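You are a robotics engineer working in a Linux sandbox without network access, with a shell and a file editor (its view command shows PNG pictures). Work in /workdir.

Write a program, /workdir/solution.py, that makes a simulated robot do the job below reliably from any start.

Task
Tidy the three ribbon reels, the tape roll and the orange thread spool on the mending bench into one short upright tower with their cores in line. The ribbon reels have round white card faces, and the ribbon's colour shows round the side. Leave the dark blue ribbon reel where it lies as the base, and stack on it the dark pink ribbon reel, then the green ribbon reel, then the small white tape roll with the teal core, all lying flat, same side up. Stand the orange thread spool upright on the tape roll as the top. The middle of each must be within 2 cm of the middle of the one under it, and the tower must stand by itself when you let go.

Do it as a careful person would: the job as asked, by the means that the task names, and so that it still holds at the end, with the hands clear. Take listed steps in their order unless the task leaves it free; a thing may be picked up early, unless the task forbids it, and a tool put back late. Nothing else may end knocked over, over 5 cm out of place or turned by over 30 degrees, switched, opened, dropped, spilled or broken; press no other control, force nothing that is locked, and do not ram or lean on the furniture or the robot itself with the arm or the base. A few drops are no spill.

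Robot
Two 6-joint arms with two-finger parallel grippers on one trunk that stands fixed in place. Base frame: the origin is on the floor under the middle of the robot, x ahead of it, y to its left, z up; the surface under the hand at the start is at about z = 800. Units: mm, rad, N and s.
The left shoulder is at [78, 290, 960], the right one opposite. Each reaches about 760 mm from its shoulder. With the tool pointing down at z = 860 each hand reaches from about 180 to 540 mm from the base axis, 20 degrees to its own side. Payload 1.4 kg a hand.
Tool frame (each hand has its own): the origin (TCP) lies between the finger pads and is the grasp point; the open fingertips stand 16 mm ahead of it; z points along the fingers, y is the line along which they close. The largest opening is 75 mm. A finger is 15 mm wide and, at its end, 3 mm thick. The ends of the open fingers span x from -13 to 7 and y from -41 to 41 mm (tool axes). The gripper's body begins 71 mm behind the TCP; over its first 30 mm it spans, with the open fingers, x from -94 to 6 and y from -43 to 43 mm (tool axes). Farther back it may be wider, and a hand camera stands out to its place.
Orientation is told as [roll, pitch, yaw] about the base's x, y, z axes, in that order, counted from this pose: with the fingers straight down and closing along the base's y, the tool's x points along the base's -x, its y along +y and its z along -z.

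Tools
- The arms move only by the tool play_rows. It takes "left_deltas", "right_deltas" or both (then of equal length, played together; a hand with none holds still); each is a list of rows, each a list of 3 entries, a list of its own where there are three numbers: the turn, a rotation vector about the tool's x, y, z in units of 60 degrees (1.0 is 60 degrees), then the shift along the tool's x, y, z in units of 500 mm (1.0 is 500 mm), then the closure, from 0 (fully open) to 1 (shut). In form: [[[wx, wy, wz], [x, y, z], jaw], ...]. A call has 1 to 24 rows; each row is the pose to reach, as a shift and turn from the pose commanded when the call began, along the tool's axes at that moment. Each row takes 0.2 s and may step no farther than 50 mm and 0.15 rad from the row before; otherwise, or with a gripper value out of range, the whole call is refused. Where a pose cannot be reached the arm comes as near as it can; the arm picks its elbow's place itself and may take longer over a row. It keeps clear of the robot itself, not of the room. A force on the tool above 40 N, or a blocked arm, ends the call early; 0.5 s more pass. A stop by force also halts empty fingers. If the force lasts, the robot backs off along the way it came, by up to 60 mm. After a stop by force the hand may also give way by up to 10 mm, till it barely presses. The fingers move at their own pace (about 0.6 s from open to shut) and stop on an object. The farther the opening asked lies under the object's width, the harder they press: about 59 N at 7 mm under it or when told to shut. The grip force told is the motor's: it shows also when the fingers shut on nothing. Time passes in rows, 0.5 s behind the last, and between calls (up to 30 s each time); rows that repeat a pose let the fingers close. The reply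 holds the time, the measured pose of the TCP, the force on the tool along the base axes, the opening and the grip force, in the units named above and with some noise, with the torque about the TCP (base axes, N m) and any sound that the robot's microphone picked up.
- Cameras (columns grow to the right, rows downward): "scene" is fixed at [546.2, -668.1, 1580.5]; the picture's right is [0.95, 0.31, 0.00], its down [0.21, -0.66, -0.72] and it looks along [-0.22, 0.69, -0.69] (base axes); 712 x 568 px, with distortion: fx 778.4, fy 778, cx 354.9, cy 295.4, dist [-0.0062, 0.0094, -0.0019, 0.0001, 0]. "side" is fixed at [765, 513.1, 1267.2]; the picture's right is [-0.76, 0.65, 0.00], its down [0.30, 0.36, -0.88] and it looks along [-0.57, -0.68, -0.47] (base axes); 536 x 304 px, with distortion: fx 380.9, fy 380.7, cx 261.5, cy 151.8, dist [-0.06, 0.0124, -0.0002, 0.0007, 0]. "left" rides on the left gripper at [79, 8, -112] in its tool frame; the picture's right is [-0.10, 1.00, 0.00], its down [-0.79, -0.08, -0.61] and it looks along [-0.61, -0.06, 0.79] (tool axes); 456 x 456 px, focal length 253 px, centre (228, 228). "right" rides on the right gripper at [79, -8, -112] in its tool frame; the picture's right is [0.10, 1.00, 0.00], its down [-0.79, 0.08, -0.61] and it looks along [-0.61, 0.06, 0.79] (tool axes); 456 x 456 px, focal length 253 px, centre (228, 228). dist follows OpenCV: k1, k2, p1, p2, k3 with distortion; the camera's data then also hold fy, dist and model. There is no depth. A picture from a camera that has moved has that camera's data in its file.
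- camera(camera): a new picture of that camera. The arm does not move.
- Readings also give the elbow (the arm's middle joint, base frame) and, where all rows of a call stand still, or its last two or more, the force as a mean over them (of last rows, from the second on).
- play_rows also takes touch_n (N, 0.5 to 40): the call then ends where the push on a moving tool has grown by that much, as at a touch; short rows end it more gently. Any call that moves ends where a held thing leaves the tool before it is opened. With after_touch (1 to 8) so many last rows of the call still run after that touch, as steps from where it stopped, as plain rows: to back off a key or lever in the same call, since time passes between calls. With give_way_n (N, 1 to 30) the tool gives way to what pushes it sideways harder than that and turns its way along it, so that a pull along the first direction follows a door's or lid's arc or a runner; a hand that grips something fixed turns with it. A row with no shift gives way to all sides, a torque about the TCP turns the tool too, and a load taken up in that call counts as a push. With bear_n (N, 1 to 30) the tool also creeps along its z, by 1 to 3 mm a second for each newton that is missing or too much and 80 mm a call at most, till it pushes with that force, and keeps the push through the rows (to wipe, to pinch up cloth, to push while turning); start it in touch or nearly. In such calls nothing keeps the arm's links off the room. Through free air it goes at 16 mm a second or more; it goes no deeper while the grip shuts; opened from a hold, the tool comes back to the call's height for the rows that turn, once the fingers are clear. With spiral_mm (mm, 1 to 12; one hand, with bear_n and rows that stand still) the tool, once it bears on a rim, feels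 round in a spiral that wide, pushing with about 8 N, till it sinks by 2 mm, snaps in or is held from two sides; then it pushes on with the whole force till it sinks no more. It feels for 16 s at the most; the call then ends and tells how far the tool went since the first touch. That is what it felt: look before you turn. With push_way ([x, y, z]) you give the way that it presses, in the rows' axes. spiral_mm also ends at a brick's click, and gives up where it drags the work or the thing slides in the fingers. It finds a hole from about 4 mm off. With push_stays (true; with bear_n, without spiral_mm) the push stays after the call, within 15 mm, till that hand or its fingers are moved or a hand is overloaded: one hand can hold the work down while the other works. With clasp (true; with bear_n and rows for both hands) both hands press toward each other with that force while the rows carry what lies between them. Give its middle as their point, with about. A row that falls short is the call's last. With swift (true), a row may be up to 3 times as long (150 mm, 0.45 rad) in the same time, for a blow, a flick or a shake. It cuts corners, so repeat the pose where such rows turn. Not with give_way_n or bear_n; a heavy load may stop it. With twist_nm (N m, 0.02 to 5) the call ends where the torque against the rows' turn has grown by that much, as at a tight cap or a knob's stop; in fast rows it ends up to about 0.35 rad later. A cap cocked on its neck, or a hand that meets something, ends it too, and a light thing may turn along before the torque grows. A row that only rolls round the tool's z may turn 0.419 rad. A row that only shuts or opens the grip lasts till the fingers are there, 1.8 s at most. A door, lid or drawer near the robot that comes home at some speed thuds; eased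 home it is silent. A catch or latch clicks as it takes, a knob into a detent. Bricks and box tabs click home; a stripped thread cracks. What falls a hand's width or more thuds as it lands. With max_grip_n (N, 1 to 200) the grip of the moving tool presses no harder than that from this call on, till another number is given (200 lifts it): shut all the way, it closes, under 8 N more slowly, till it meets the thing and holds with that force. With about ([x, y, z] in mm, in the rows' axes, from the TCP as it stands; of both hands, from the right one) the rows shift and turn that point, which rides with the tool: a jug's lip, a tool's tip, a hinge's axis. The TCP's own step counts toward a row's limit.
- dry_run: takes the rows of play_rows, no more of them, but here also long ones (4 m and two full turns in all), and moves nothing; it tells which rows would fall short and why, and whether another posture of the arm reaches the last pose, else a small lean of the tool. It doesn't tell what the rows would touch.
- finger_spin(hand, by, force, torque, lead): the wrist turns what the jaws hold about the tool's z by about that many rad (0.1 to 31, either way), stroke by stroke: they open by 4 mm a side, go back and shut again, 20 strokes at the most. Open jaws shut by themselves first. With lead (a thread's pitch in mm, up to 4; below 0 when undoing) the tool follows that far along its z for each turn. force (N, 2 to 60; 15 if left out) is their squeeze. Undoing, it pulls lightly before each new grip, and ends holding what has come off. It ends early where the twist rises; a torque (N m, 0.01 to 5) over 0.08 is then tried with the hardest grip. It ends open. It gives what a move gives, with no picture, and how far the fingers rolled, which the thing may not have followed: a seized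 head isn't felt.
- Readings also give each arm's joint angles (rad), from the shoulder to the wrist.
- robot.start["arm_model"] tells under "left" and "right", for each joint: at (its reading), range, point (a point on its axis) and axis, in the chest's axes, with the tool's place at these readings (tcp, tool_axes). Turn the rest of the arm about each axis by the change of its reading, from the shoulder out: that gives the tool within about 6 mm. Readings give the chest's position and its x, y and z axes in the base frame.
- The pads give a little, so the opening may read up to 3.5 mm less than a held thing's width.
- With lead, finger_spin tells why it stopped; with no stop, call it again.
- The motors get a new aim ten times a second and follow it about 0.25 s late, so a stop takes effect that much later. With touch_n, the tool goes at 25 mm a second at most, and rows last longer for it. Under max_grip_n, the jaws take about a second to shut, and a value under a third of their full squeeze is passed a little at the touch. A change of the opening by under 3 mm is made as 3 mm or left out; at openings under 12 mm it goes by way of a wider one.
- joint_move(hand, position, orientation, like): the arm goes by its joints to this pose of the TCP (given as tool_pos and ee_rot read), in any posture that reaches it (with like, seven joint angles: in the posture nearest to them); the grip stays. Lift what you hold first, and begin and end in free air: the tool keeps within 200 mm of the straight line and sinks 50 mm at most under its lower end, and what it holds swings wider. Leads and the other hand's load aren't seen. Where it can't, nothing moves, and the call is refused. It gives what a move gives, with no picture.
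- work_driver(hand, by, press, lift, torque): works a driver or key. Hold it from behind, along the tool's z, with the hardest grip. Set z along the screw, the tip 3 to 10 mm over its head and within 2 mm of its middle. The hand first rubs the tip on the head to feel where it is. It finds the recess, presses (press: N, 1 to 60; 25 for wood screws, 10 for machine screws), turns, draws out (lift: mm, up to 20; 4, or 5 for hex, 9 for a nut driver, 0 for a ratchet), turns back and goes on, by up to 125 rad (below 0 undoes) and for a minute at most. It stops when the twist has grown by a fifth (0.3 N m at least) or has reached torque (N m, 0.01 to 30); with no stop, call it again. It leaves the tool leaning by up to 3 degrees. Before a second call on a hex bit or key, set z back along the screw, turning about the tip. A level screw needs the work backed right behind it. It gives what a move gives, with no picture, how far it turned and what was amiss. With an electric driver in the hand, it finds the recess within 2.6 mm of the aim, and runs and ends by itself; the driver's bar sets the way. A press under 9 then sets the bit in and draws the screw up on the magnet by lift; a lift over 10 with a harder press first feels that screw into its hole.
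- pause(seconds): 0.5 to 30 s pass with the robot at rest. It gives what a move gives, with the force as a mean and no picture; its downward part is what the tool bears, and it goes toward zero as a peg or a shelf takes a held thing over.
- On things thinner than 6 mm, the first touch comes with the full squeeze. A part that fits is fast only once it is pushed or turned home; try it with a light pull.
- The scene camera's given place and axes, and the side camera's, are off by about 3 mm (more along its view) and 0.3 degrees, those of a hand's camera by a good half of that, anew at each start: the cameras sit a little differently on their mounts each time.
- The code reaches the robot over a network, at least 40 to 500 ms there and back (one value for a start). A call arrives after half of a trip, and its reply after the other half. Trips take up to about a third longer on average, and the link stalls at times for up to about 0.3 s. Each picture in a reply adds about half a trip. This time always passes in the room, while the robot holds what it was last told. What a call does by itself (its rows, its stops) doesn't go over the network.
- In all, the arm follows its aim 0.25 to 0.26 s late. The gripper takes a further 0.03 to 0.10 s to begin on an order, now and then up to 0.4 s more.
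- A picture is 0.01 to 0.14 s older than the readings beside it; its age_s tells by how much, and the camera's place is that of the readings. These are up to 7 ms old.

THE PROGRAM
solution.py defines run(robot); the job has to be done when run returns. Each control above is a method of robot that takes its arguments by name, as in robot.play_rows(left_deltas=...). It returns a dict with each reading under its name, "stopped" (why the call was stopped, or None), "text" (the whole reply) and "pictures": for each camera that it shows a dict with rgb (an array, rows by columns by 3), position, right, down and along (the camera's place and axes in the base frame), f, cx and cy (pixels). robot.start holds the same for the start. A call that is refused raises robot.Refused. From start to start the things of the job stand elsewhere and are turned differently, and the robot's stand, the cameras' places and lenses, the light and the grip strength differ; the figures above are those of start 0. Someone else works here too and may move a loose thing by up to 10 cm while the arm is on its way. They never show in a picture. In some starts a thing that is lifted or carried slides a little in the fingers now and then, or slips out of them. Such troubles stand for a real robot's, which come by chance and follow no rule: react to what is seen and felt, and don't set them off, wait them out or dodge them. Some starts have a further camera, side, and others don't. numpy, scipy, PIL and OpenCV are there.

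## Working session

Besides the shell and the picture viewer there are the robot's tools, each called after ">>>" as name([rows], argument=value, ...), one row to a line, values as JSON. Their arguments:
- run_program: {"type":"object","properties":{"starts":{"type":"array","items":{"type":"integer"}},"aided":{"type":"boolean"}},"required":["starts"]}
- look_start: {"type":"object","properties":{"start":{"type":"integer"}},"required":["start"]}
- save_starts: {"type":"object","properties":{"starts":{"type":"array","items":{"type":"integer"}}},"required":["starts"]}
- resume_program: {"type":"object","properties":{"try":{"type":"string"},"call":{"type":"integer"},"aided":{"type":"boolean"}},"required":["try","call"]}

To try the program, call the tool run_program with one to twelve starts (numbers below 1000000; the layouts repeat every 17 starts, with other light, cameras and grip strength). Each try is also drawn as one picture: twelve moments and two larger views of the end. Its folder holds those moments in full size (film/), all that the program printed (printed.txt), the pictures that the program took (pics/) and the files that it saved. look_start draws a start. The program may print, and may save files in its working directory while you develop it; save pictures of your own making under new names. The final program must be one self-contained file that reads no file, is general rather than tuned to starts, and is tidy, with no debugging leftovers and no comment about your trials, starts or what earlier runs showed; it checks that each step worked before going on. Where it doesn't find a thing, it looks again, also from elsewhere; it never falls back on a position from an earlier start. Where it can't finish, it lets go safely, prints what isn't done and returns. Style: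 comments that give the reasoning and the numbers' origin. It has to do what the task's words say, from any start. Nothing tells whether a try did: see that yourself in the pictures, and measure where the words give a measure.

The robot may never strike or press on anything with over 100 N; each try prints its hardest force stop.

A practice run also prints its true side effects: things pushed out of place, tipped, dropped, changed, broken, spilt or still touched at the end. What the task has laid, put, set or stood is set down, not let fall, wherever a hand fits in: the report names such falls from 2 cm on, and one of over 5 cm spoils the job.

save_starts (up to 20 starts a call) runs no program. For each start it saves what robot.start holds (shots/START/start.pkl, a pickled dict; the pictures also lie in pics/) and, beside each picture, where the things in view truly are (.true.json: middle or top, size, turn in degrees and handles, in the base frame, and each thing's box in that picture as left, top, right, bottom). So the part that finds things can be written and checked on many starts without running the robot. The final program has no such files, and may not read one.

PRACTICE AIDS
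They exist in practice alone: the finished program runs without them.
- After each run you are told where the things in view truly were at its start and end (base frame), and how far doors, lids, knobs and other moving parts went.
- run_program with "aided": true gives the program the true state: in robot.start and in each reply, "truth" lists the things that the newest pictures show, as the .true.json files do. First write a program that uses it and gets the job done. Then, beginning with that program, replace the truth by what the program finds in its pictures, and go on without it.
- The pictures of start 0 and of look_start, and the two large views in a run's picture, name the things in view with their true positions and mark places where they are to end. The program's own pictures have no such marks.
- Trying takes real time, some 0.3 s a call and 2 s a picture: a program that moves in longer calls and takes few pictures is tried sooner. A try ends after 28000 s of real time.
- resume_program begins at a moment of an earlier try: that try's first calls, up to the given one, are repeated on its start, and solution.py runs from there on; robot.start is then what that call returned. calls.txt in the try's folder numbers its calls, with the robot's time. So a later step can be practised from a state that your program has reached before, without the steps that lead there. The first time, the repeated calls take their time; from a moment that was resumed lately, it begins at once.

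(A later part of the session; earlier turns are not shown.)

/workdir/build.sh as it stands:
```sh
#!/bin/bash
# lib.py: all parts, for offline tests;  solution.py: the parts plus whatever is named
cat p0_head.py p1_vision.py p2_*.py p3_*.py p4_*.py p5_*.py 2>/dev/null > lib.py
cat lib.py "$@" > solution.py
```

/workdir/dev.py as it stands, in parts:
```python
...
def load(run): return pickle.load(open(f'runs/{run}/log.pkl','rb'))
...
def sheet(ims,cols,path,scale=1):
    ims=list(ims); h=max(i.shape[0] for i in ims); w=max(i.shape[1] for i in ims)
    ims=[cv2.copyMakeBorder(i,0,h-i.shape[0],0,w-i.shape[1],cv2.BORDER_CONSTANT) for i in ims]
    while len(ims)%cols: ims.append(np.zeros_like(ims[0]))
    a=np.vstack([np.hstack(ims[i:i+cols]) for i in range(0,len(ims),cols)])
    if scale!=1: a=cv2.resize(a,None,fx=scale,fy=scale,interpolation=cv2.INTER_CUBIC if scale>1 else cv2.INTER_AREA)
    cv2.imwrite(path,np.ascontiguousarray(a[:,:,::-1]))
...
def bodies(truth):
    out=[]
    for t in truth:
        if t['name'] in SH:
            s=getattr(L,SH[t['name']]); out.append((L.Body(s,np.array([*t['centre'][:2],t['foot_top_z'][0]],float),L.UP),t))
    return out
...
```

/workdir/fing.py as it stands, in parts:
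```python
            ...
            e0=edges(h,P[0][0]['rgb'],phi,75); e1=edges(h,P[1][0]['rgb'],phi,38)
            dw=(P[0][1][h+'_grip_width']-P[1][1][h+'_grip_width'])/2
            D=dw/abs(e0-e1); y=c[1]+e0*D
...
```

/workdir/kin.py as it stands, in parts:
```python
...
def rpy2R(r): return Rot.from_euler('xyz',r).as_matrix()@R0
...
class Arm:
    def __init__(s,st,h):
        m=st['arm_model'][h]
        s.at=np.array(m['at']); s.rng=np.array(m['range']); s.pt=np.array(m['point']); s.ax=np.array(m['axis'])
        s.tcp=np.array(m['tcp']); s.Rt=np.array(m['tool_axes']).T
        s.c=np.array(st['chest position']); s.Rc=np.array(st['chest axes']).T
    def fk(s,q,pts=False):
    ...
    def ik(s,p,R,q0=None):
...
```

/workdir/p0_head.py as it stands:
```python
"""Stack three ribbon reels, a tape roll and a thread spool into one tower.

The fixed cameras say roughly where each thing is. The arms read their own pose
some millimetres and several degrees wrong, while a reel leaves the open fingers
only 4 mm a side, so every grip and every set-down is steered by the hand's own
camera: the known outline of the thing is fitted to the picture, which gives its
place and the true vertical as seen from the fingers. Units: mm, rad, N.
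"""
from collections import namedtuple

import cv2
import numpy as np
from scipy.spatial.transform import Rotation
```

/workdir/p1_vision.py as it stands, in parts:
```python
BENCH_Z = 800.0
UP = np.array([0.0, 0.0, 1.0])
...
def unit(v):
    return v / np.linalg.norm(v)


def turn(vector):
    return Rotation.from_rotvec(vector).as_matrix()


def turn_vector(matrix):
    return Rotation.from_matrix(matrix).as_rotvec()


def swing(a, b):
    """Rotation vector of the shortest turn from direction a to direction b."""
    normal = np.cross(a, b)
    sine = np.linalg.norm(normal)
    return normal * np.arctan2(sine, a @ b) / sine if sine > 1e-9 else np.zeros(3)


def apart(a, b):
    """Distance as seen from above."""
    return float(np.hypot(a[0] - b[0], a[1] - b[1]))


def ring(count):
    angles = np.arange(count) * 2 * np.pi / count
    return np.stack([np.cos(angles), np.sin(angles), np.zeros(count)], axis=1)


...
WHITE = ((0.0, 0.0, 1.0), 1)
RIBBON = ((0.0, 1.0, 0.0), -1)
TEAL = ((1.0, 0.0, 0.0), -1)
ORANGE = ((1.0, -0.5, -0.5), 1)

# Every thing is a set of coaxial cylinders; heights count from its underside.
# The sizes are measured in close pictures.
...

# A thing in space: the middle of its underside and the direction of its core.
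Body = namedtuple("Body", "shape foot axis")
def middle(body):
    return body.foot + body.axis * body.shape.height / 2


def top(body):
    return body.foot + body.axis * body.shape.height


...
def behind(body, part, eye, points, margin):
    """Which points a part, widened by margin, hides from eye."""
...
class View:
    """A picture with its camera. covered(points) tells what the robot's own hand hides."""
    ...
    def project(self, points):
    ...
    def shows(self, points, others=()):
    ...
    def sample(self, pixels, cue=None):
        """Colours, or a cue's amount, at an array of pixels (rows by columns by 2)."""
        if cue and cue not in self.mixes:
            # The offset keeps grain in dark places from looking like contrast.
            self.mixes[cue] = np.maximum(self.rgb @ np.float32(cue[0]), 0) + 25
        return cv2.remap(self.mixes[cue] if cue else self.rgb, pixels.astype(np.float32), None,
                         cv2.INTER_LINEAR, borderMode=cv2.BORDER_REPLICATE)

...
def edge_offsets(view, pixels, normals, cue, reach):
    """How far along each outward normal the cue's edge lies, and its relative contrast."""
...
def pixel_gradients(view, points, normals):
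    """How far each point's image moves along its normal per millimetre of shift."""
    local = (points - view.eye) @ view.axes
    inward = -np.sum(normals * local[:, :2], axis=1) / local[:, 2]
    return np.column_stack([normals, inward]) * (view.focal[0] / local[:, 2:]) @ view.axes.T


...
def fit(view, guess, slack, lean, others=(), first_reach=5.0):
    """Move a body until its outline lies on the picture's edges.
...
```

```bash
cd /workdir; python3 - <<'E'
import re
s=open('p1_vision.py').read()
a=s.index('# Every thing is a set of coaxial'); b=s.index('# A thing in space')
s=s[:a]+'''# Every thing is a set of coaxial cylinders, measured in close pictures; heights
# count from its underside. A mark is a level circle across which a cue changes,
# given by a radius safely inside it and one safely outside: enough to search by.
Part = namedtuple("Part", "radius low high cue")
Mark = namedtuple("Mark", "level inner outer cue")
Shape = namedtuple("Shape", "radius height parts marks")
REEL = Shape(34.0, 24.0,
             (Part(33.6, 22.4, 23.6, WHITE), Part(28.4, 2.1, 22.4, RIBBON), Part(33.6, 0.4, 1.5, WHITE)),
             (Mark(24.0, 27.0, 40.0, WHITE),))
TAPE = Shape(21.0, 13.0,
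             (Part(20.7, 0.0, 11.6, WHITE), Part(11.55, 12.2, 12.2, TEAL)),
             (Mark(12.0, 6.0, 16.0, TEAL), Mark(12.0, 16.0, 28.0, WHITE)))
SPOOL = Shape(15.0, 50.0,
              (Part(14.2, 46.7, 49.6, WHITE), Part(13.0, 4.6, 46.7, ORANGE), Part(14.8, 1.5, 2.7, WHITE)),
              (Mark(50.0, 9.0, 20.0, WHITE), Mark(18.0, 5.0, 24.0, ORANGE)))

# From the base upward.
SHAPES = {"blue reel": REEL, "pink reel": REEL, "green reel": REEL, "tape roll": TAPE, "spool": SPOOL}
ORDER = list(SHAPES)
REELS = ORDER[:3]

'''+s[b:]
s+='''def likely_places(view, shape, level, centre, span, count):
    """The places within span (x, y) of centre that look most like an upright shape on level.

    The picture is resampled as seen from above, where each mark is a plain circle.
    """
    cell, rim = 2.0, 21
    xs, ys = (centre[i] + cell * np.arange(-int(span[i] / cell) - rim, int(span[i] / cell) + rim + 1)
              for i in (0, 1))
    score = np.zeros((len(xs) - 2 * rim, len(ys) - 2 * rim), np.float32)
    for mark in shape.marks:
        grid = np.stack(np.meshgrid(xs, ys, [level + mark.level], indexing="ij"), axis=-1)[:, :, 0]
        plan = mark.cue[1] * np.log(view.sample(view.project(grid), mark.cue))
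        plan = cv2.GaussianBlur(plan, (0, 0), 0.7)
        plan[~view.shows(grid.reshape(-1, 3)).reshape(plan.shape)] = np.nan
        for spoke in ring(16):
            (i, j), (k, m) = (rim + np.round(r * spoke[:2] / cell).astype(int)
                              for r in (mark.inner, mark.outer))
            change = (plan[i:i + score.shape[0], j:j + score.shape[1]]
                      - plan[k:k + score.shape[0], m:m + score.shape[1]])
            score += np.nan_to_num(np.tanh(change / 0.3)) / (16 * len(shape.marks))
    score = cv2.GaussianBlur(score, (0, 0), 1.2)
    peaks = np.argwhere((score == cv2.dilate(score, np.ones((11, 11)))) & (score > 0.25))
    peaks = sorted(peaks, key=lambda peak: -score[tuple(peak)])[:count]
    return [np.array([xs[i + rim], ys[j + rim], level]) for i, j in peaks]


def face_colour(view, body, radius, others=()):
    """Median colour of a circle on the top face, or None where it is hidden."""
    points = top(body) - 0.6 * body.axis + radius * ring(24) @ turn(swing(UP, body.axis)).T
    points = points[view.shows(points, others)]
    return np.median(view.sample(view.project(points)[None])[0], axis=0) if len(points) > 3 else None


def side_colours(view, body, others=()):
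    """Colours on the visible part of the ribbon or thread, and that part's area in pixels."""
    cap, band = body.shape.parts[:2]
    spokes = ring(48) @ turn(swing(UP, body.axis)).T
    facing = spokes @ unit(view.eye - middle(body))
    spokes, facing = spokes[facing > 0.6 * facing.max()], facing.max()
    levels = np.arange(band.low + 1.5, band.high, 1.0)
    points = (body.foot + band.radius * spokes[:, None] + np.outer(levels, body.axis)).reshape(-1, 3)
    scale = view.scale(middle(body))
    # Stay a pixel and a half off the face's rim, whose white bleeds into the band.
    points = points[view.shows(points, others) & ~behind(body, cap, view.eye, points, 1.5 / scale)]
    if not len(points):
        return np.zeros((0, 3)), 0.0
    area = len(points) * 2 * np.pi * band.radius / 48 * facing * scale ** 2
    return view.sample(view.project(points)[None])[0], area


def hue(colour, white=1.0):
    """Log ratios red/green and blue/green: free of brightness and, given white, of colour cast."""
    logs = np.log(colour + 10) - np.log(white + 10)
    return logs[..., [0, 2]] - logs[..., [1]]


'''
open('p1_vision.py','w').write(s)
E
./build.sh
cat > t2.py <<'E'
from dev import *
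import sys,time
out=[]
for s in range(17):
    st=pickle.load(open(f'shots/{s}/start.pkl','rb'))
    B=bodies(json.load(open(f'shots/{s}/pics/000_scene.true.json'))['things'])
    for c in ('scene','side'):
        v=L.View(st['pictures'][c]); t0=time.time()
        for nm,sh in (('reel',L.REEL),('tape',L.TAPE),('spool',L.SPOOL)):
            for k,p in enumerate(L.likely_places(v,sh,800,(500,0),(290,420),6)):
                f=L.fit(v,L.Body(sh,p,L.UP),(10,10,.3),.003)
                i=min(range(5),key=lambda i:L.apart(B[i][0].foot,f.body.foot)+1e3*(B[i][0].shape!=sh))
                d=f.body.foot-B[i][0].foot
                ok=np.hypot(*d[:2])<25
                w=L.face_colour(v,f.body,.75*sh.radius)
                if w is None: continue
                if sh is L.TAPE:
                    x=L.face_colour(v,f.body,5); ar=0
                else:
                    cs,ar=L.side_colours(v,f.body); x=np.median(cs,0) if len(cs) else None
                h=L.hue(x,w) if x is not None else np.zeros(2)
                out.append((s,c,nm,k,i if ok else -1,f.support,f.count,*d[:2],*L.hue(w),*h,ar,w[1],(x[1]/w[1] if x is not None else 0)))
pickle.dump(out,open('o2.pkl','wb'))
print(time.time()-t0)
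for c in('scene','side'):
  for nm,ids in (('reel',(0,1,2,-1)),('tape',(3,-1)),('spool',(4,-1))):
    for i in ids:
        a=np.array([o[3:4]+o[5:] for o in out if o[1]==c and o[2]==nm and o[4]==i],float)
        if len(a): print(c,nm,i,len(a),'\n  min',a.min(0),'\n  max',a.max(0))
E
python3 t2.py
```

```text
0.40140199661254883
scene reel 0 17 
  min [  0.     0.84 103.    -3.84  -9.55  -0.    -0.12   0.3   -0.05  65.3  156.31   0.22] 
  max [  2.     0.99 131.     5.93   5.29   0.09  -0.01   0.46   0.1  435.28 243.64   0.42]
scene reel 1 17 
  min [  0.     0.83  97.    -3.35  -7.79  -0.01  -0.13  -0.15   0.06  23.02 155.92   0.14] 
  max [  2.     0.99 132.     5.69   6.64   0.09  -0.01   0.02   0.42 461.27 245.38   0.28]
scene reel 2 17 
  min [  0.     0.86  89.    -4.62  -6.17  -0.01  -0.12  -0.29  -0.37   0.   160.02   0.  ] 
  max [  2.     1.   134.     7.24   8.45   0.09  -0.01   0.     0.   514.41 237.48   0.33]
scene reel -1 51 
  min [   3.      0.08   10.   -263.85 -353.02    0.01   -0.25   -0.07   -0.29    0.     38.52    0.  ] 
  max [  5.     0.33  42.   313.77 426.43   0.18  -0.05   0.49   0.15 522.24 234.62   1.24]
scene tape 3 17 
  min [  0.     0.76  57.    -3.99  -6.77  -0.01  -0.13  -0.77   0.07   0.   155.74   0.52] 
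  max [  0.     0.99  74.     6.     9.19   0.09  -0.02  -0.53   0.09   0.   242.79   0.58]
scene tape -1 85 
  min [   1.      0.12    9.   -315.99 -563.85   -0.2    -0.5    -0.81   -0.33    0.     40.24    0.14] 
  max [  5.     0.36  27.   287.81 210.91   0.31   0.12   0.57   0.56   0.   218.22   1.42]
scene spool 4 17 
  min [  0.     0.75  59.    -3.55  -7.55   0.04  -0.25   0.49  -0.75 198.79 143.46   0.23] 
  max [  0.     0.96  79.     5.27   5.5    0.13  -0.11   0.56  -0.57 771.4  233.76   0.48]
scene spool -1 85 
  min [   1.      0.06    5.   -475.92 -416.36   -0.41   -0.52   -0.38   -0.68  191.56   32.12    0.13] 
  max [  5.     0.41  34.   336.36 503.97   0.73   0.27   1.04   0.46 864.7  244.37   4.89]
side reel 0 16 
  min [  0.     0.86 120.    -3.85 -11.57  -0.02  -0.11   0.37  -0.05  62.14 155.95   0.22] 
  max [  2.     0.99 139.     7.91   6.58   0.09  -0.02   0.46   0.11 195.1  235.99   0.51]
side reel 1 17 
  min [  0.     0.78 108.    -4.84 -10.72  -0.03  -0.12  -0.18  -0.57  70.48 153.47   0.13] 
  max [  2.     1.   140.     9.01   8.91   0.08  -0.01   0.44   0.46 246.14 228.71   0.41]
side reel 2 17 
  min [  0.     0.82 116.    -6.67  -6.48  -0.03  -0.12  -0.31  -0.43  63.52 149.32   0.16] 
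  max [  3.     1.   139.     6.41   9.03   0.09  -0.    -0.07  -0.28 260.02 235.99   0.36]
side reel -1 52 
  min [   1.      0.13   18.   -245.59 -217.4    -0.01   -0.36   -0.07   -0.42   23.22   81.41    0.24] 
  max [  5.     0.46  65.   306.88 263.92   0.38  -0.01   0.28   0.09 319.13 254.09   1.2 ]
side tape 3 17 
  min [  0.     0.73  55.    -5.49  -6.37  -0.03  -0.12  -0.59   0.02   0.   136.74   0.52] 
  max [  0.     0.97  73.    11.46  13.99   0.06  -0.02  -0.2    0.11   0.   215.4    0.63]
side tape -1 85 
  min [   1.      0.17   13.   -436.26 -613.28   -0.49   -0.44   -0.32   -0.29    0.     34.85    0.24] 
  max [  5.     0.57  43.   310.61 357.39   0.61   0.31   0.69   0.6    0.   210.21   1.03]
side spool 4 18 
  min [  0.     0.25  21.   -16.51 -16.4    0.03  -0.22   0.38  -0.79  79.55 124.28   0.25] 
  max [  5.     0.94  79.    15.2   18.64   0.13  -0.12   0.54  -0.3  288.43 225.16   0.59]
side spool -1 84 
  min [   0.      0.11    8.   -436.27 -392.82   -0.03   -0.43   -0.72   -0.66   59.25   38.75    0.41] 
  max [  5.     0.54  45.   266.55 490.48   1.02   0.23   0.49   0.15 448.61 238.01   2.43]
```

```bash
cd /workdir; cat > t3.py <<'E'
from dev import *
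from kin import *
np.set_printoptions(precision=1)
for run in ('002_start0','003_start5','003_start9','003_start14'):
    log=load(run); st=log[0][2]
    A={h:Arm(st,h) for h in('left','right')}; aim={}; qprev={}; D={}
    for n,k,r in log[1:]:
        if n=='joint_move': h=k['hand']; aim[h]=[np.array(k['position']),rpy2R(k['orientation'])]
        elif n=='play_rows':
            h='left' if 'left_deltas' in k else 'right'; aim[h][0]=aim[h][0]+aim[h][1]@np.array(k[h+'_deltas'][-1][1])*500
        else: continue
        q=np.array(r[h+'_joint angles']); qa,e=A[h].ik(*aim[h],q)
        qr,_=A[h].ik(np.array(r[h+'_tool_pos']),rpy2R(r[h+'_ee_rot']),q)
        idx=[0,1,3,4,5,6]
        if h in qprev and e<.5:
            dq=(qa-qprev[h])[idx]; lag=(qa-qr)[idx]*1000
            if run[:3]=='002': print(n[:4],'dq',dq*1000,'lag',lag,'fkerr',(A[h].fk(q)[0]-r[h+'_tool_pos']))
            for j in range(6):
                if abs(dq[j])>.04: D.setdefault((h,n,j,dq[j]>0),[]).append(lag[j])
        qprev[h]=qa
    if run[:3]=='003':
      for h in A:
        for n in('play_rows','joint_move'):
            print(run,h,n[:4],' | '.join('%5.1f %5.1f'%tuple(np.median(D.get((h,n,j,s),[np.nan])) for s in(True,False)) for j in range(6)))
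E
python3 t3.py
```

```text
play dq [  0.   28.2  53.  -81.2   0.    0. ] lag [ 4.8  8.7  9.4 -9.2  0.5 -3.9] fkerr [-0.1  0.2 -0.3]
play dq [  0.   34.5  47.5 -82.    0.    0. ] lag [ 1.8 10.2  7.2 -8.4 -0.5 -6.7] fkerr [-0.1  0.3 -0.4]
play dq [-5.4 -3.8  4.6 -0.8 -1.8 -5.1] lag [-0.6  7.4  3.3 -3.8 -2.6 -7.1] fkerr [ 0.2  0.1 -0.4]
play dq [-5.4 -3.8  4.5 -0.7 -1.9 -5.1] lag [-3.4  3.2  5.3 -4.6 -3.9 -7.9] fkerr [ 0.5  0.2 -0.1]
play dq [-5.5 -3.8  4.5 -0.7 -1.9 -5.1] lag [-3.   0.1  7.9 -3.1 -4.  -5.6] fkerr [ 0.1  0.5 -0.6]
play dq [ 5.5  3.8 -4.5  0.7  1.9  5.1] lag [-0.1  2.2  4.  -3.3 -2.7 -2. ] fkerr [ 0.1  0.2 -0.2]
play dq [ 5.4  3.8 -4.5  0.7  1.9  5.1] lag [ 2.9  6.8 -0.5 -3.3 -1.   2.7] fkerr [ 0.2  0.2 -0.4]
play dq [ 5.4  3.8 -4.6  0.8  1.8  5.1] lag [ 4.2  8.5 -5.6 -1.   0.1  5.8] fkerr [ 0.1  0.6 -0.6]
play dq [ 5.3  3.9 -4.6  0.8  1.8  5. ] lag [ 3.7  8.8 -8.7 -0.1  2.   5.4] fkerr [-0.   0.1 -0.6]
play dq [ 0.  -3.7 -4.5  8.2  0.   0. ] lag [  3.9   5.1 -12.4   7.2   2.    5.6] fkerr [ 0.3 -0.2  0. ]
play dq [ 0.  -3.7 -4.5  8.2  0.   0. ] lag [  4.2   1.7 -12.2   7.4   1.8   4.9] fkerr [ 0.2 -0.3 -0.2]
play dq [-0.  -3.6 -4.6  8.2 -0.  -0. ] lag [  2.2  -2.7 -12.2   8.8   1.5   4. ] fkerr [-0.3 -0.  -0.4]
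play dq [ -0.  -17.  -23.8  40.9   0.   -0. ] lag [  3.9 -14.8  -9.2   7.9   2.    5.6] fkerr [-0.2  0.1 -0.3]
join dq [-108.1   82.  -165.5 -265.6   -0.1   -3.7] lag [-1.2 11.8 -9.2  2.3  0.3  2.7] fkerr [-0.1  0.5 -0.3]
join dq [ -24.9  395.7 -444.1  -38.8    7.3    6.9] lag [ -4.2  16.9 -12.6   6.3   2.    1.2] fkerr [ 0.6  0.8 -0.2]
003_start5 left play   nan   nan |   8.7 -10.7 |   8.4  -8.0 |   7.1 -11.9 |   nan   nan |   nan   nan
003_start5 left join   1.8  -2.8 |   8.0 -13.3 |  14.6 -12.3 |   4.1  -8.1 |   nan   nan |   5.5   nan
003_start5 right play   nan   nan |  12.3 -10.2 |   5.7 -11.0 |   9.1  -6.9 |   nan   nan |   nan   nan
003_start5 right join   nan  -0.5 |  19.7 -14.5 |  12.5 -38.2 |   9.5 -11.3 |   nan   nan |   4.5   nan
003_start9 left play   nan   nan |  11.9  -8.4 |   5.1 -16.8 |  11.4  -5.8 |   nan   nan |   nan   nan
003_start9 left join   2.3  -4.2 |  14.6 -14.9 |  13.6 -16.8 |   3.5  -7.7 |   nan   nan |   3.1   nan
003_start9 right play   nan   nan |   8.2  -7.4 |   8.2 -10.9 |   7.1  -9.2 |   nan   nan |   nan   nan
003_start9 right join   5.3   1.6 |  10.9 -10.5 |  10.0  -5.2 |  -3.8 -10.2 |   nan   nan |   8.6   nan
003_start14 left play   nan   nan |  10.4 -11.6 |   7.2  -6.9 |   8.3  -6.0 |   nan   nan |   nan   nan
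003_start14 left join   0.4  -1.5 |  16.1 -11.4 |   8.9 -17.5 |   4.3  -7.4 |   nan   nan |   6.0   nan
003_start14 right play   nan   nan |   8.1 -10.1 |   8.4  -6.5 |   3.8 -10.2 |   nan   nan |   nan   nan
003_start14 right join   4.6  -3.0 |  16.4 -11.3 |  10.7 -19.2 |   5.0 -15.1 |   nan   nan |   8.0   nan
```

```bash
cd /workdir; cat > p2_arm.py <<'E'
# ---------------------------------------------------------------- the hand's shape

FULL_OPENING = 75.0
FINGERS_DOWN = np.diag([-1.0, 1.0, -1.0])
# Sections through a finger, triangulated from hand pictures at two openings:
# tool z, the x of the edge far from the camera, thickness. The near edge is straight.
FINGER_SECTIONS = np.array([(17.5, -4, 3.5), (11.5, -11, 4.5), (0, -22, 6), (-16, -36, 10),
                            (-30, -52, 16), (-42, -66, 21), (-57, -94, 25), (-66, -94, 25)])
FINGER_NEAR_EDGE = 6.0
# The finger's outline as the hand camera sees it, from the pad's far edge over the
# tip to the back: tool x, distance out from the pad, tool z.
FINGER_OUTLINE = np.array([(-28.7, 0, -8.0), (-21.9, 0, 0.0), (-14.3, 0, 7.4), (-10.9, 0, 11.7),
                           (-6.6, 0, 15.0), (-1.8, 0, 17.3), (4.6, 0.2, 17.8), (4.6, 3.0, 17.8),
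                           (5.5, 4.4, 10.2), (5.6, 5.2, 5.1), (5.5, 6.6, -3.1), (5.7, 8.6, -11.1),
                           (5.8, 11.0, -18.4), (5.7, 16.0, -30.7), (5.7, 20.9, -41.4)])
DARK = ((1.0, 0.0, 0.0), -1)


def hand_turn(yaw, tilt):
    """The tool's axes with the fingers leaning out from the vertical toward yaw, closing level."""
    return turn(yaw * UP) @ turn([0.0, -tilt, 0.0]) @ FINGERS_DOWN


def heading(axes):
    return unit(np.cross(axes[:, 1], UP))


def finger_points(opening, side):
    return np.array([(x, side * (opening / 2 + y), z) for z, far, thick in FINGER_SECTIONS
                     for x in np.linspace(far, FINGER_NEAR_EDGE, 2 + int(-far / 16)) for y in (0, thick)])


def hand_points(opening, camera):
    """Points on the surface of the fingers, gripper, wrist motor and camera, in tool axes."""
    body = [(x, y, z) for x in np.linspace(-94, 6, 6) for y in np.linspace(-50, 50, 6) for z in (-71, -101)]
    motor = [(x, y, z) for x in (-80, -120) for y in (-35, 0, 35) for z in (-134, -200)]
    housing = camera + [6, 0, -8] + 18 * np.vstack([ring(8), ring(8)[:, ::-1], ring(8)[:, [0, 2, 1]]])
    stalk = np.linspace([-14, 0, -112], camera + [6, 0, 0], 7)
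    return np.vstack([finger_points(opening, -1), finger_points(opening, 1), body, motor, housing, stalk])


# ---------------------------------------------------------------- one arm

class Halted(Exception):
    """A move ended early: the hand met something or lost what it held."""


class Arm:
    """Moves one hand in true poses, as far as its camera has shown the readings' error."""

    # How far each joint stays behind its aim before friction lets it follow (rad),
    # from comparing readings with commands.
    PLAY = np.array([3.5, 9.5, 8.5, 7.0, 2.5, 5.0]) * 1e-3
    # The elbow keeps this much bend, as near the stretched arm the hand goes astray.
    LEAST_BEND, MOST_BEND = 0.3, 2.6
    # The wrist's pitch joint meets its stop at 1.78 rad between forearm and hand.
    MOST_PITCH = 1.72

    def __init__(self, robot, hand):
        self.robot, self.hand = robot, hand
        start = robot.start
        model = start["arm_model"][hand]
        at, axis = np.array(model["point"]), np.array(model["axis"])
        wrist = at[6] + axis[6] * ((at[5] - at[6]) @ axis[6])
        self.base = np.array(start["chest position"]) + [at[0, 0], at[0, 1], at[1, 2]]
        self.shoulder_out = apart(at[0], at[1])
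        self.upper, self.fore, self.link = np.linalg.norm(
            np.diff([at[1], at[3], at[4], wrist], axis=0), axis=1)
        self.wrist = np.array(model["tool_axes"]) @ (wrist - model["tcp"])
        self.side = np.sign(self.base[1])

        self.shift, self.skew = np.zeros(3), np.eye(3)
        self.take(start)
        self.aim = self.reading
        self.jaw = 0.0
        self.parked = False
        picture = start["pictures"].get(hand) or self.picture()
        place, axes = self.reading
        self.camera = axes.T @ (picture["position"] - place)
        self.camera_axes = axes.T @ np.column_stack([picture[k] for k in ("right", "down", "along")])
        self.calibrated = self.calibrate(picture)

    # ---- readings

    def take(self, reply):
        self.reading = (np.array(reply[self.hand + "_tool_pos"]),
                        Rotation.from_euler("xyz", reply[self.hand + "_ee_rot"]).as_matrix() @ FINGERS_DOWN)
        self.opening = reply[self.hand + "_grip_width"]

    @property
    def place(self):
        return self.reading[0] + self.shift

    @property
    def axes(self):
        return self.reading[1] @ self.skew

    def correct(self, seen, foot):
        """Learn the readings' error from a thing that truly stands upright at foot."""
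        level = turn(swing(seen.axis, UP))
        self.shift = foot - level @ (seen.foot - self.place) - self.reading[0]
        self.skew = self.reading[1].T @ level @ self.axes

    def to_tool(self, body):
        return Body(body.shape, self.axes.T @ (body.foot - self.place), self.axes.T @ body.axis)

    def from_tool(self, body):
        return Body(body.shape, self.place + self.axes @ body.foot, self.axes @ body.axis)

    # ---- kinematics: a swivel, three pitch joints, then a sideways and a rolling wrist joint

    def joints(self, place, axes):
        """Joint angles for a pose, and how much stretch (mm) is left; negative if out of reach."""
        wrist = place + axes @ self.wrist - self.base
        swivel = np.arctan2(wrist[1], wrist[0])
        pitch, sideways, roll = Rotation.from_matrix(
            turn(-swivel * UP) @ axes @ FINGERS_DOWN).as_euler("YXZ")
        out = np.hypot(wrist[0], wrist[1]) + self.link * np.sin(pitch) - self.shoulder_out
        high = wrist[2] + self.link * np.cos(pitch)
        span = np.hypot(out, high)
        bend = np.arccos(np.clip((span ** 2 - self.upper ** 2 - self.fore ** 2)
                                 / (2 * self.upper * self.fore), -1, 1))
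        lift = np.arctan2(high, out) + np.arctan2(self.fore * np.sin(bend),
                                                  self.upper + self.fore * np.cos(bend))
        flex = lift - bend + pitch + np.pi / 2
        spare = (self.upper + self.fore) * np.cos(self.LEAST_BEND / 2) - span
        if bend > self.MOST_BEND or flex > self.MOST_PITCH or abs(roll) > 1.9:
            spare = min(spare, -1.0)
        return np.array([swivel, lift, bend, flex, sideways, roll]), spare

    def pose(self, joints):
        swivel, lift, bend, flex, sideways, roll = joints
        slopes = lift - np.array([0.0, bend, bend + flex])
        lengths = np.array([self.upper, self.fore, self.link])
        wrist = turn(swivel * UP) @ [self.shoulder_out + lengths @ np.cos(slopes), 0, lengths @ np.sin(slopes)]
        axes = turn(swivel * UP) @ Rotation.from_euler(
            "YXZ", [-slopes[2] - np.pi / 2, sideways, roll]).as_matrix() @ FINGERS_DOWN
        return self.base + wrist - axes @ self.wrist, axes

    def as_read(self, place, axes):
        return place - self.shift, axes @ self.skew.T

    def spare(self, place, axes):
        return self.joints(*self.as_read(place, axes))[1]

    def bearing(self, place):
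        return np.arctan2(place[1] - self.base[1], place[0] - self.base[0])

    # ---- moving

    def play(self, aims, **options):
        """Send aims as rows, each relative to the aim that stood when its call began."""
        for first in range(0, len(aims), 24):
            place, axes = self.aim
            batch = aims[first:first + 24]
            rows = [[(turn_vector(axes.T @ r) / np.radians(60)).tolist(),
                     (axes.T @ (p - place) / 500).tolist(), self.jaw] for p, r in batch]
            reply = self.robot.play_rows(**{self.hand + "_deltas": rows}, **options)
            self.take(reply)
            self.aim = self.reading if reply["stopped"] else batch[-1]
            if reply["stopped"]:
                raise Halted(reply["stopped"])

    def follow(self, path, step):
        """Go through true poses in straight lines, at most step mm a row, aiming past the friction."""
        self.parked = False
        poses = [self.reading]
        for place, axes in (self.as_read(*pose) for pose in path):
            start, turned = poses[-1]
            rotation = turn_vector(axes @ turned.T)
            count = int(max(np.linalg.norm(place - start) / step, np.linalg.norm(rotation) / 0.09)) + 1
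            poses += [(start + (place - start) * part, turn(rotation * part) @ turned)
                      for part in np.arange(1, count + 1) / count]
        angles = np.array([self.joints(*pose)[0] for pose in poses])
        lag = self.joints(*self.aim)[0] - angles[0]
        # A joint that has stuck beyond its usual play keeps that lead through a small
        # correction, but no more than twice the play, so a blocked hand does not push hard.
        small = np.linalg.norm(poses[-1][0] - poses[0][0]) < 8
        lead = np.clip(lag, -2 * self.PLAY, 2 * self.PLAY) * small
        aims = []
        for before, now in zip(angles, angles[1:]):
            lag = np.clip(lag + 6 * (now - before), np.minimum(lead, -self.PLAY), np.maximum(lead, self.PLAY))
            aim = now + lag
            aim[2] = max(aim[2], self.LEAST_BEND / 2)
            aims.append(self.pose(aim))
        self.play(aims + aims[-1:])

    def go(self, place, axes, step=8.0, within=1.0, tries=3):
        """Move to a true pose and repeat while the readings are off by more than within."""
        for _ in range(tries):
            self.follow([(place, axes)], step)
            if np.linalg.norm(place - self.place) < within:
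                break

    def set_jaws(self, opening, **options):
        self.jaw = float(1 - opening / FULL_OPENING)
        self.play([self.aim] * 4, **options)

    def renew_aim(self):
        """In free air: command an outright pose, as after a stop the aim is known only roughly."""
        place, axes = self.reading
        angles = Rotation.from_matrix(axes @ FINGERS_DOWN).as_euler("xyz")
        try:
            self.take(self.robot.joint_move(hand=self.hand, position=place.tolist(), orientation=angles.tolist()))
            self.aim = (place, axes)
        except self.robot.Refused:
            pass

    # ---- the hand's camera

    def picture(self):
        return self.robot.camera(camera=self.hand)["pictures"][self.hand]

    def calibrate(self, picture):
        """Find where the camera truly sits from the fingers' outlines; tell whether they were clear."""
        starts, ends = FINGER_OUTLINE[:-1], FINGER_OUTLINE[1:]
        points = np.vstack([starts + (ends - starts) * part for part in (0.2, 0.4, 0.6, 0.8)])
        points = points + [0, self.opening / 2, 0]
        directions = np.tile(ends - starts, (4, 1))
        sides = np.repeat([1, -1], len(points))[:, None]
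        points, directions = (np.vstack([a, a * [1, -1, 1]]) for a in (points, directions))
        view = View(picture, self.camera.copy(), self.camera_axes)
        for reach in (8.0, 6.0, 4.0, 3.0, 2.0, 2.0):
            pixels = view.project(points)
            normals = (view.project(points + 0.01 * directions) - pixels)[:, ::-1] * [1, -1] * sides
            normals /= np.linalg.norm(normals, axis=1, keepdims=True)
            offsets, contrasts = edge_offsets(view, pixels, normals, DARK, reach)
            slopes, step = -pixel_gradients(view, points, normals), np.zeros(3)
            for _ in range(4):
                weights = (contrasts > 0.2) / (1 + ((offsets - slopes @ step) / (0.5 * reach)) ** 2) ** 2
                step = np.linalg.solve(slopes.T * weights @ slopes + 0.1 * np.eye(3), slopes.T @ (weights * offsets))
            view.eye += step
        if np.mean((np.abs(offsets) < 1.0) & (contrasts > 0.2)) < 0.7:
            return False
        self.camera = view.eye
        return True

    def look(self):
        picture = self.picture()
        if not self.calibrated and self.jaw < 0.5:
            self.calibrated = self.calibrate(picture)
        place, axes, opening = self.place, self.axes, self.opening
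        view = View(picture, place + axes @ self.camera, axes @ self.camera_axes)
        fingers = np.zeros(view.rgb.shape[:2], np.uint8)
        for side in (-1, 1):
            corners = view.project(place + finger_points(opening, side) @ axes.T)
            cv2.fillConvexPoly(fingers, cv2.convexHull(np.round(corners).astype(np.int32)), 1)
        fingers = cv2.dilate(fingers, np.ones((5, 5), np.uint8))
        # The rack that drives the fingers crosses the picture from this row on.
        rack = view.project(place + axes @ [FINGER_NEAR_EDGE, 0, -54])[1]

        def covered(points):
            pixels = view.project(points)
            column, row = np.clip(pixels, 0, np.array(fingers.shape[::-1]) - 1).astype(int).T
            # The camera sits between the fingers, so they hide nothing that lies between them.
            outside = np.abs((points - place) @ axes[:, 1]) > opening / 2 + 1
            return (row > rack) | (outside & (fingers[row, column] > 0))

        view.covered = covered
        return view


E
./build.sh
cat > t4.py <<'E'
from dev import *
class R:
    def __init__(s,st): s.start=st
out={'left':[],'right':[]}
for s in range(17):
    st=pickle.load(open(f'shots/{s}/start.pkl','rb'))
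    for h in out:
        a=L.Arm(R(st),h); out[h].append([*a.camera,a.calibrated])
        if s==0:
            q,sp=a.joints(*a.reading); print(q,sp,a.pose(q)[0]-a.reading[0],L.turn_vector(a.pose(q)[1]@a.reading[1].T),a.base,a.upper,a.fore,a.link,a.wrist)
for h in out: o=np.array(out[h]); print(h,o.mean(0),o.std(0)); print(o.T)
log=load('002_start0'); p=log[-1][2]['pictures']['scene']; v=L.View(p); pl=log[-2][2]['pictures']['left']
from kin import rpy2R
r=log[-3][2]; Rr=rpy2R(r['left_ee_rot']); t=np.array(r['left_tool_pos'])
im=cv2.resize(p['rgb'],None,fx=3,fy=3,interpolation=cv2.INTER_CUBIC)
for u in v.project(t+L.hand_points(75,np.array([79,8,-112.]))@Rr.T): cv2.circle(im,tuple((u*3+1).astype(int).tolist()),2,(0,255,0),-1)
sheet([im[380:1080,1200:1950]],1,'viz/a.png')
E
python3 t4.py
```

```text
[-0.5   1.37  1.26  1.68 -0.    0.49] 93.18770011374068 [0. 0. 0.] [-0. -0. -0.] [ 60.1 300.1 959.8] 263.9636528009112 252.25437558147533 74.02311862114968 [ -43.96    0.02 -166.33]
[-0.53  1.48  1.4   1.64 -0.01  0.53] 116.0875085624595 [ 0. -0.  0.] [ 0. -0.  0.] [  60.1 -299.9  959.8] 264.03395614958316 252.23158010051 74.0171676074129 [ -44.      0.02 -166.22]
left [  78.12    7.85 -110.29    1.  ] [2.12 1.03 1.64 0.  ]
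[[  81.83   78.17   77.3    75.36   78.78   79.54   77.06   76.34   77.82   78.46   80.56   74.04   77.79   80.02   81.45   78.43   75.01]
 [   4.94    6.74    8.1     8.23    8.37    8.58    8.57    6.45    8.94    8.62    8.84    6.57    8.32    8.2     7.89    8.2     7.9 ]
 [-109.4  -110.31 -111.94 -109.47 -110.86 -110.52 -111.07 -109.95 -107.67 -110.47 -110.94 -106.83 -111.24 -111.1  -114.02 -111.06 -108.08]
 [   1.      1.      1.      1.      1.      1.      1.      1.      1.      1.      1.      1.      1.      1.      1.      1.      1.  ]]
right [  78.25   -7.21 -110.25    1.  ] [1.59 0.93 2.03 0.  ]
[[  79.4    78.44   78.14   81.11   76.58   74.6    78.3    78.08   78.79   78.79   77.07   80.6    77.6    80.25   78.8    77.65   76.1 ]
 [  -7.05   -8.31   -6.02   -7.92   -6.53   -6.88   -7.06   -7.59   -6.31   -6.18   -7.86   -9.36   -6.63   -8.62   -6.     -7.27   -6.95]
 [-108.15 -109.93 -110.39 -111.76 -109.84 -108.63 -112.37 -110.12 -108.06 -113.11 -109.74 -113.24 -109.22 -113.11 -111.72 -105.61 -109.24]
 [   1.      1.      1.      1.      1.      1.      1.      1.      1.      1.      1.      1.      1.      1.      1.      1.      1.  ]]
```

View /workdir/viz/a.png

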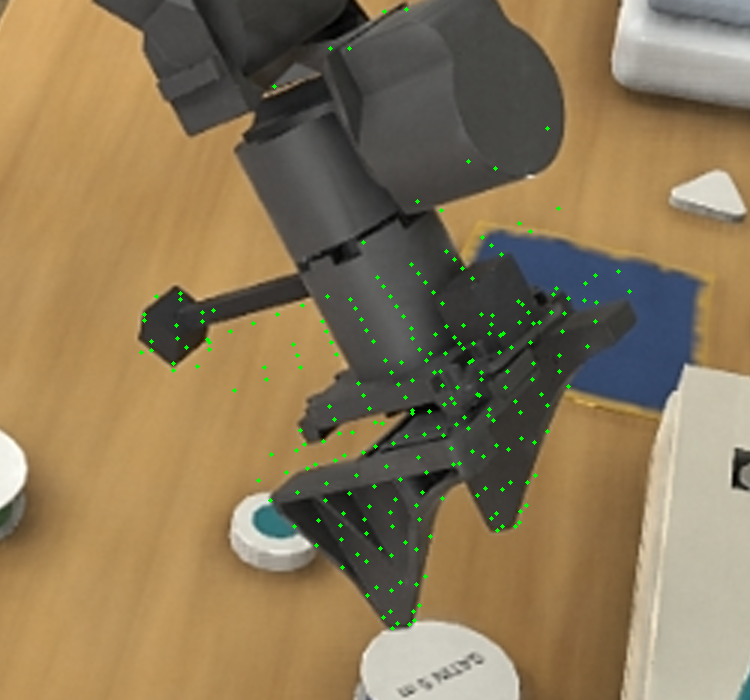

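```bash
cd /workdir; python3 - <<'E'
s=open('p2_arm.py').read()
a=s.index('FINGER_SECTIONS = '); b=s.index('DARK = ')
s=s[:a]+'''FINGER_SECTIONS = np.array([(16, -6, 3.5), (10, -12, 4.5), (-2, -21, 6), (-18, -35, 10),
                            (-32, -51, 16), (-44, -66, 21), (-59, -94, 25), (-68, -94, 25)])
FINGER_NEAR_EDGE = 6.5
# The finger's outline as the hand camera sees it, from the pad's far edge over the
# tip to the back: tool x, distance out from the pad, tool z.
FINGER_OUTLINE = np.array([(-27.9, 0, -9.8), (-21.1, 0, -1.8), (-13.5, 0, 5.6), (-10.1, 0, 9.9),
                           (-5.8, 0, 13.2), (-1.0, 0, 15.5), (5.4, 0.2, 16.0), (5.4, 3.0, 16.0),
                           (6.3, 4.4, 8.4), (6.4, 5.2, 3.3), (6.3, 6.6, -4.9), (6.5, 8.6, -12.9),
                           (6.6, 11.0, -20.2), (6.5, 16.0, -32.5), (6.5, 20.9, -43.2)])
'''+s[b:]
s=s.replace("np.linspace([-14, 0, -112], camera + [6, 0, 0], 7)","np.linspace([-10, 0, -140], camera, 7)").replace("[FINGER_NEAR_EDGE, 0, -54]","[FINGER_NEAR_EDGE, 0, -55]")
open('p2_arm.py','w').write(s)
E
cat > p3_world.py <<'E'
# ---------------------------------------------------------------- what lies where

# The part of the bench that is searched: all that the two arms can reach.
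BENCH_MIDDLE, BENCH_SPAN = np.array([510.0, 0.0, BENCH_Z]), (300.0, 440.0)
# A true outline has three quarters of its points or more on edges, a chance one under 0.6.
GOOD_SUPPORT = 0.65
# Directions of the ribbons' hues against their own white faces.
RIBBON_HUES = {"blue reel": unit(np.array([-0.2, 1.0])), "pink reel": np.array([1.0, 0.0]),
               "green reel": unit(np.array([-0.6, -1.0]))}


def is_real(view, found, others=()):
    """Whether a fitted outline is well supported and has the thing's colours."""
    body = found.body
    if found.support < GOOD_SUPPORT or found.count < 30:
        return False
    if body.shape is SPOOL:
        colours = side_colours(view, body, others)[0]
        return len(colours) > 0 and hue(np.median(colours, axis=0)) @ [1, -1] > 0.8
    white = face_colour(view, body, 0.78 * body.shape.radius, others)
    if white is None or hue(white) @ [1, -1] > 0.4:
        return False
    core = face_colour(view, body, 0.25 * body.shape.radius, others)
    return body.shape is REEL or (core is not None and hue(core, white)[0] < -0.15)


def sightings(view, shape, level, centre, span, others=(), by_hand=False):
    """Upright things of a shape on a level, nearest to centre first.

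    A hand camera's pose is too uncertain to fix their height or the vertical.
    """
    slack, lean = ((15, 15, 15), 0.08) if by_hand else ((10, 10, 0.3), 0.003)
    bodies = []
    for foot in likely_places(view, shape, level, centre, span, 6):
        near = [other for other in others if apart(other.foot, foot) > 15 or abs(other.foot[2] - level) > 5]
        found = fit(view, Body(shape, foot, UP), slack, lean, near)
        if is_real(view, found, near) and all(apart(found.body.foot, b.foot) > shape.radius for b in bodies):
            bodies.append(found.body)
    return sorted(bodies, key=lambda body: apart(body.foot, centre))


def ribbon_votes(view, body, others=()):
    """How much a reel looks like each of the three; about 0.4 for the right one in a clear view."""
    colours, area = side_colours(view, body, others)
    white = face_colour(view, body, 0.78 * REEL.radius, others)
    if white is None or not len(colours):
        return np.zeros(len(REELS))
    tint = hue(np.median(colours, axis=0), white)
    return np.array([tint @ RIBBON_HUES[name] for name in REELS]) * min(1.0, area / 80)


def bare_bench_end(view):
    """How far ahead bare wood is seen in front of the sewing machine, which spans the middle."""
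    xs, ys = np.arange(400.0, 900.0, 2.0), np.arange(-140.0, 141.0, 10.0)
    grid = np.stack(np.meshgrid(xs, ys, [BENCH_Z]), axis=-1)[:, :, 0]
    seen = view.shows(grid.reshape(-1, 3)).reshape(grid.shape[:2])
    # Wood is much redder than it is blue (0.6 and more); the cream machine is not (under 0.35).
    wood = seen & (hue(view.sample(view.project(grid))) @ [1, -1] > 0.48)
    wood = cv2.erode(wood.astype(np.uint8), np.ones((1, 3), np.uint8)) > 0
    ends = []
    for line in wood:
        bare = xs[line]
        # Wood that shows again after a gap as deep as the machine lies behind it.
        breaks = np.flatnonzero(np.diff(bare) > 150)
        if len(bare):
            ends.append(bare[breaks[0]] if len(breaks) else bare[-1])
    return float(np.percentile(ends, 60)) if len(ends) > 8 else 0.0


E
./build.sh
cat > t5.py <<'E'
from dev import *
import sys
true={0:650,4:650,5:700,6:650,7:700,8:650,9:650,11:700,13:700,14:700}
for s in map(int,sys.argv[1:]):
    st=pickle.load(open(f'shots/{s}/start.pkl','rb'))
    B=bodies(json.load(open(f'shots/{s}/pics/000_scene.true.json'))['things'])
    print(s,true.get(s%17),[L.bare_bench_end(L.View(st['pictures'][c])) for c in('scene','side') if c in st['pictures']],max(b.foot[0]+b.shape.radius for b,_ in B))
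E
python3 t5.py $(seq 0 16)
```

```text
0 650 [648.0, 630.0] 606.0
1 None [790.0, 812.0] 707.0
2 None [746.0, 733.6] 647.0
3 None [696.0, 706.0] 667.0
4 650 [634.0, 644.0] 578.0
5 700 [539.6, 698.0] 521.0
6 650 [644.0, 650.0] 615.0
7 700 [706.0, 696.0] 596.0
8 650 [646.0, 650.0] 634.0
9 650 [648.0, 628.0] 627.0
10 None [693.2, 694.0] 603.0
11 700 [692.0, 702.0] 677.0
12 None [730.0, 750.0] 727.0
13 700 [702.0, 704.0] 683.0
14 700 [694.0, 696.0] 601.0
15 None [746.0, 750.0] 609.0
16 None [746.0, 758.0] 716.0
```

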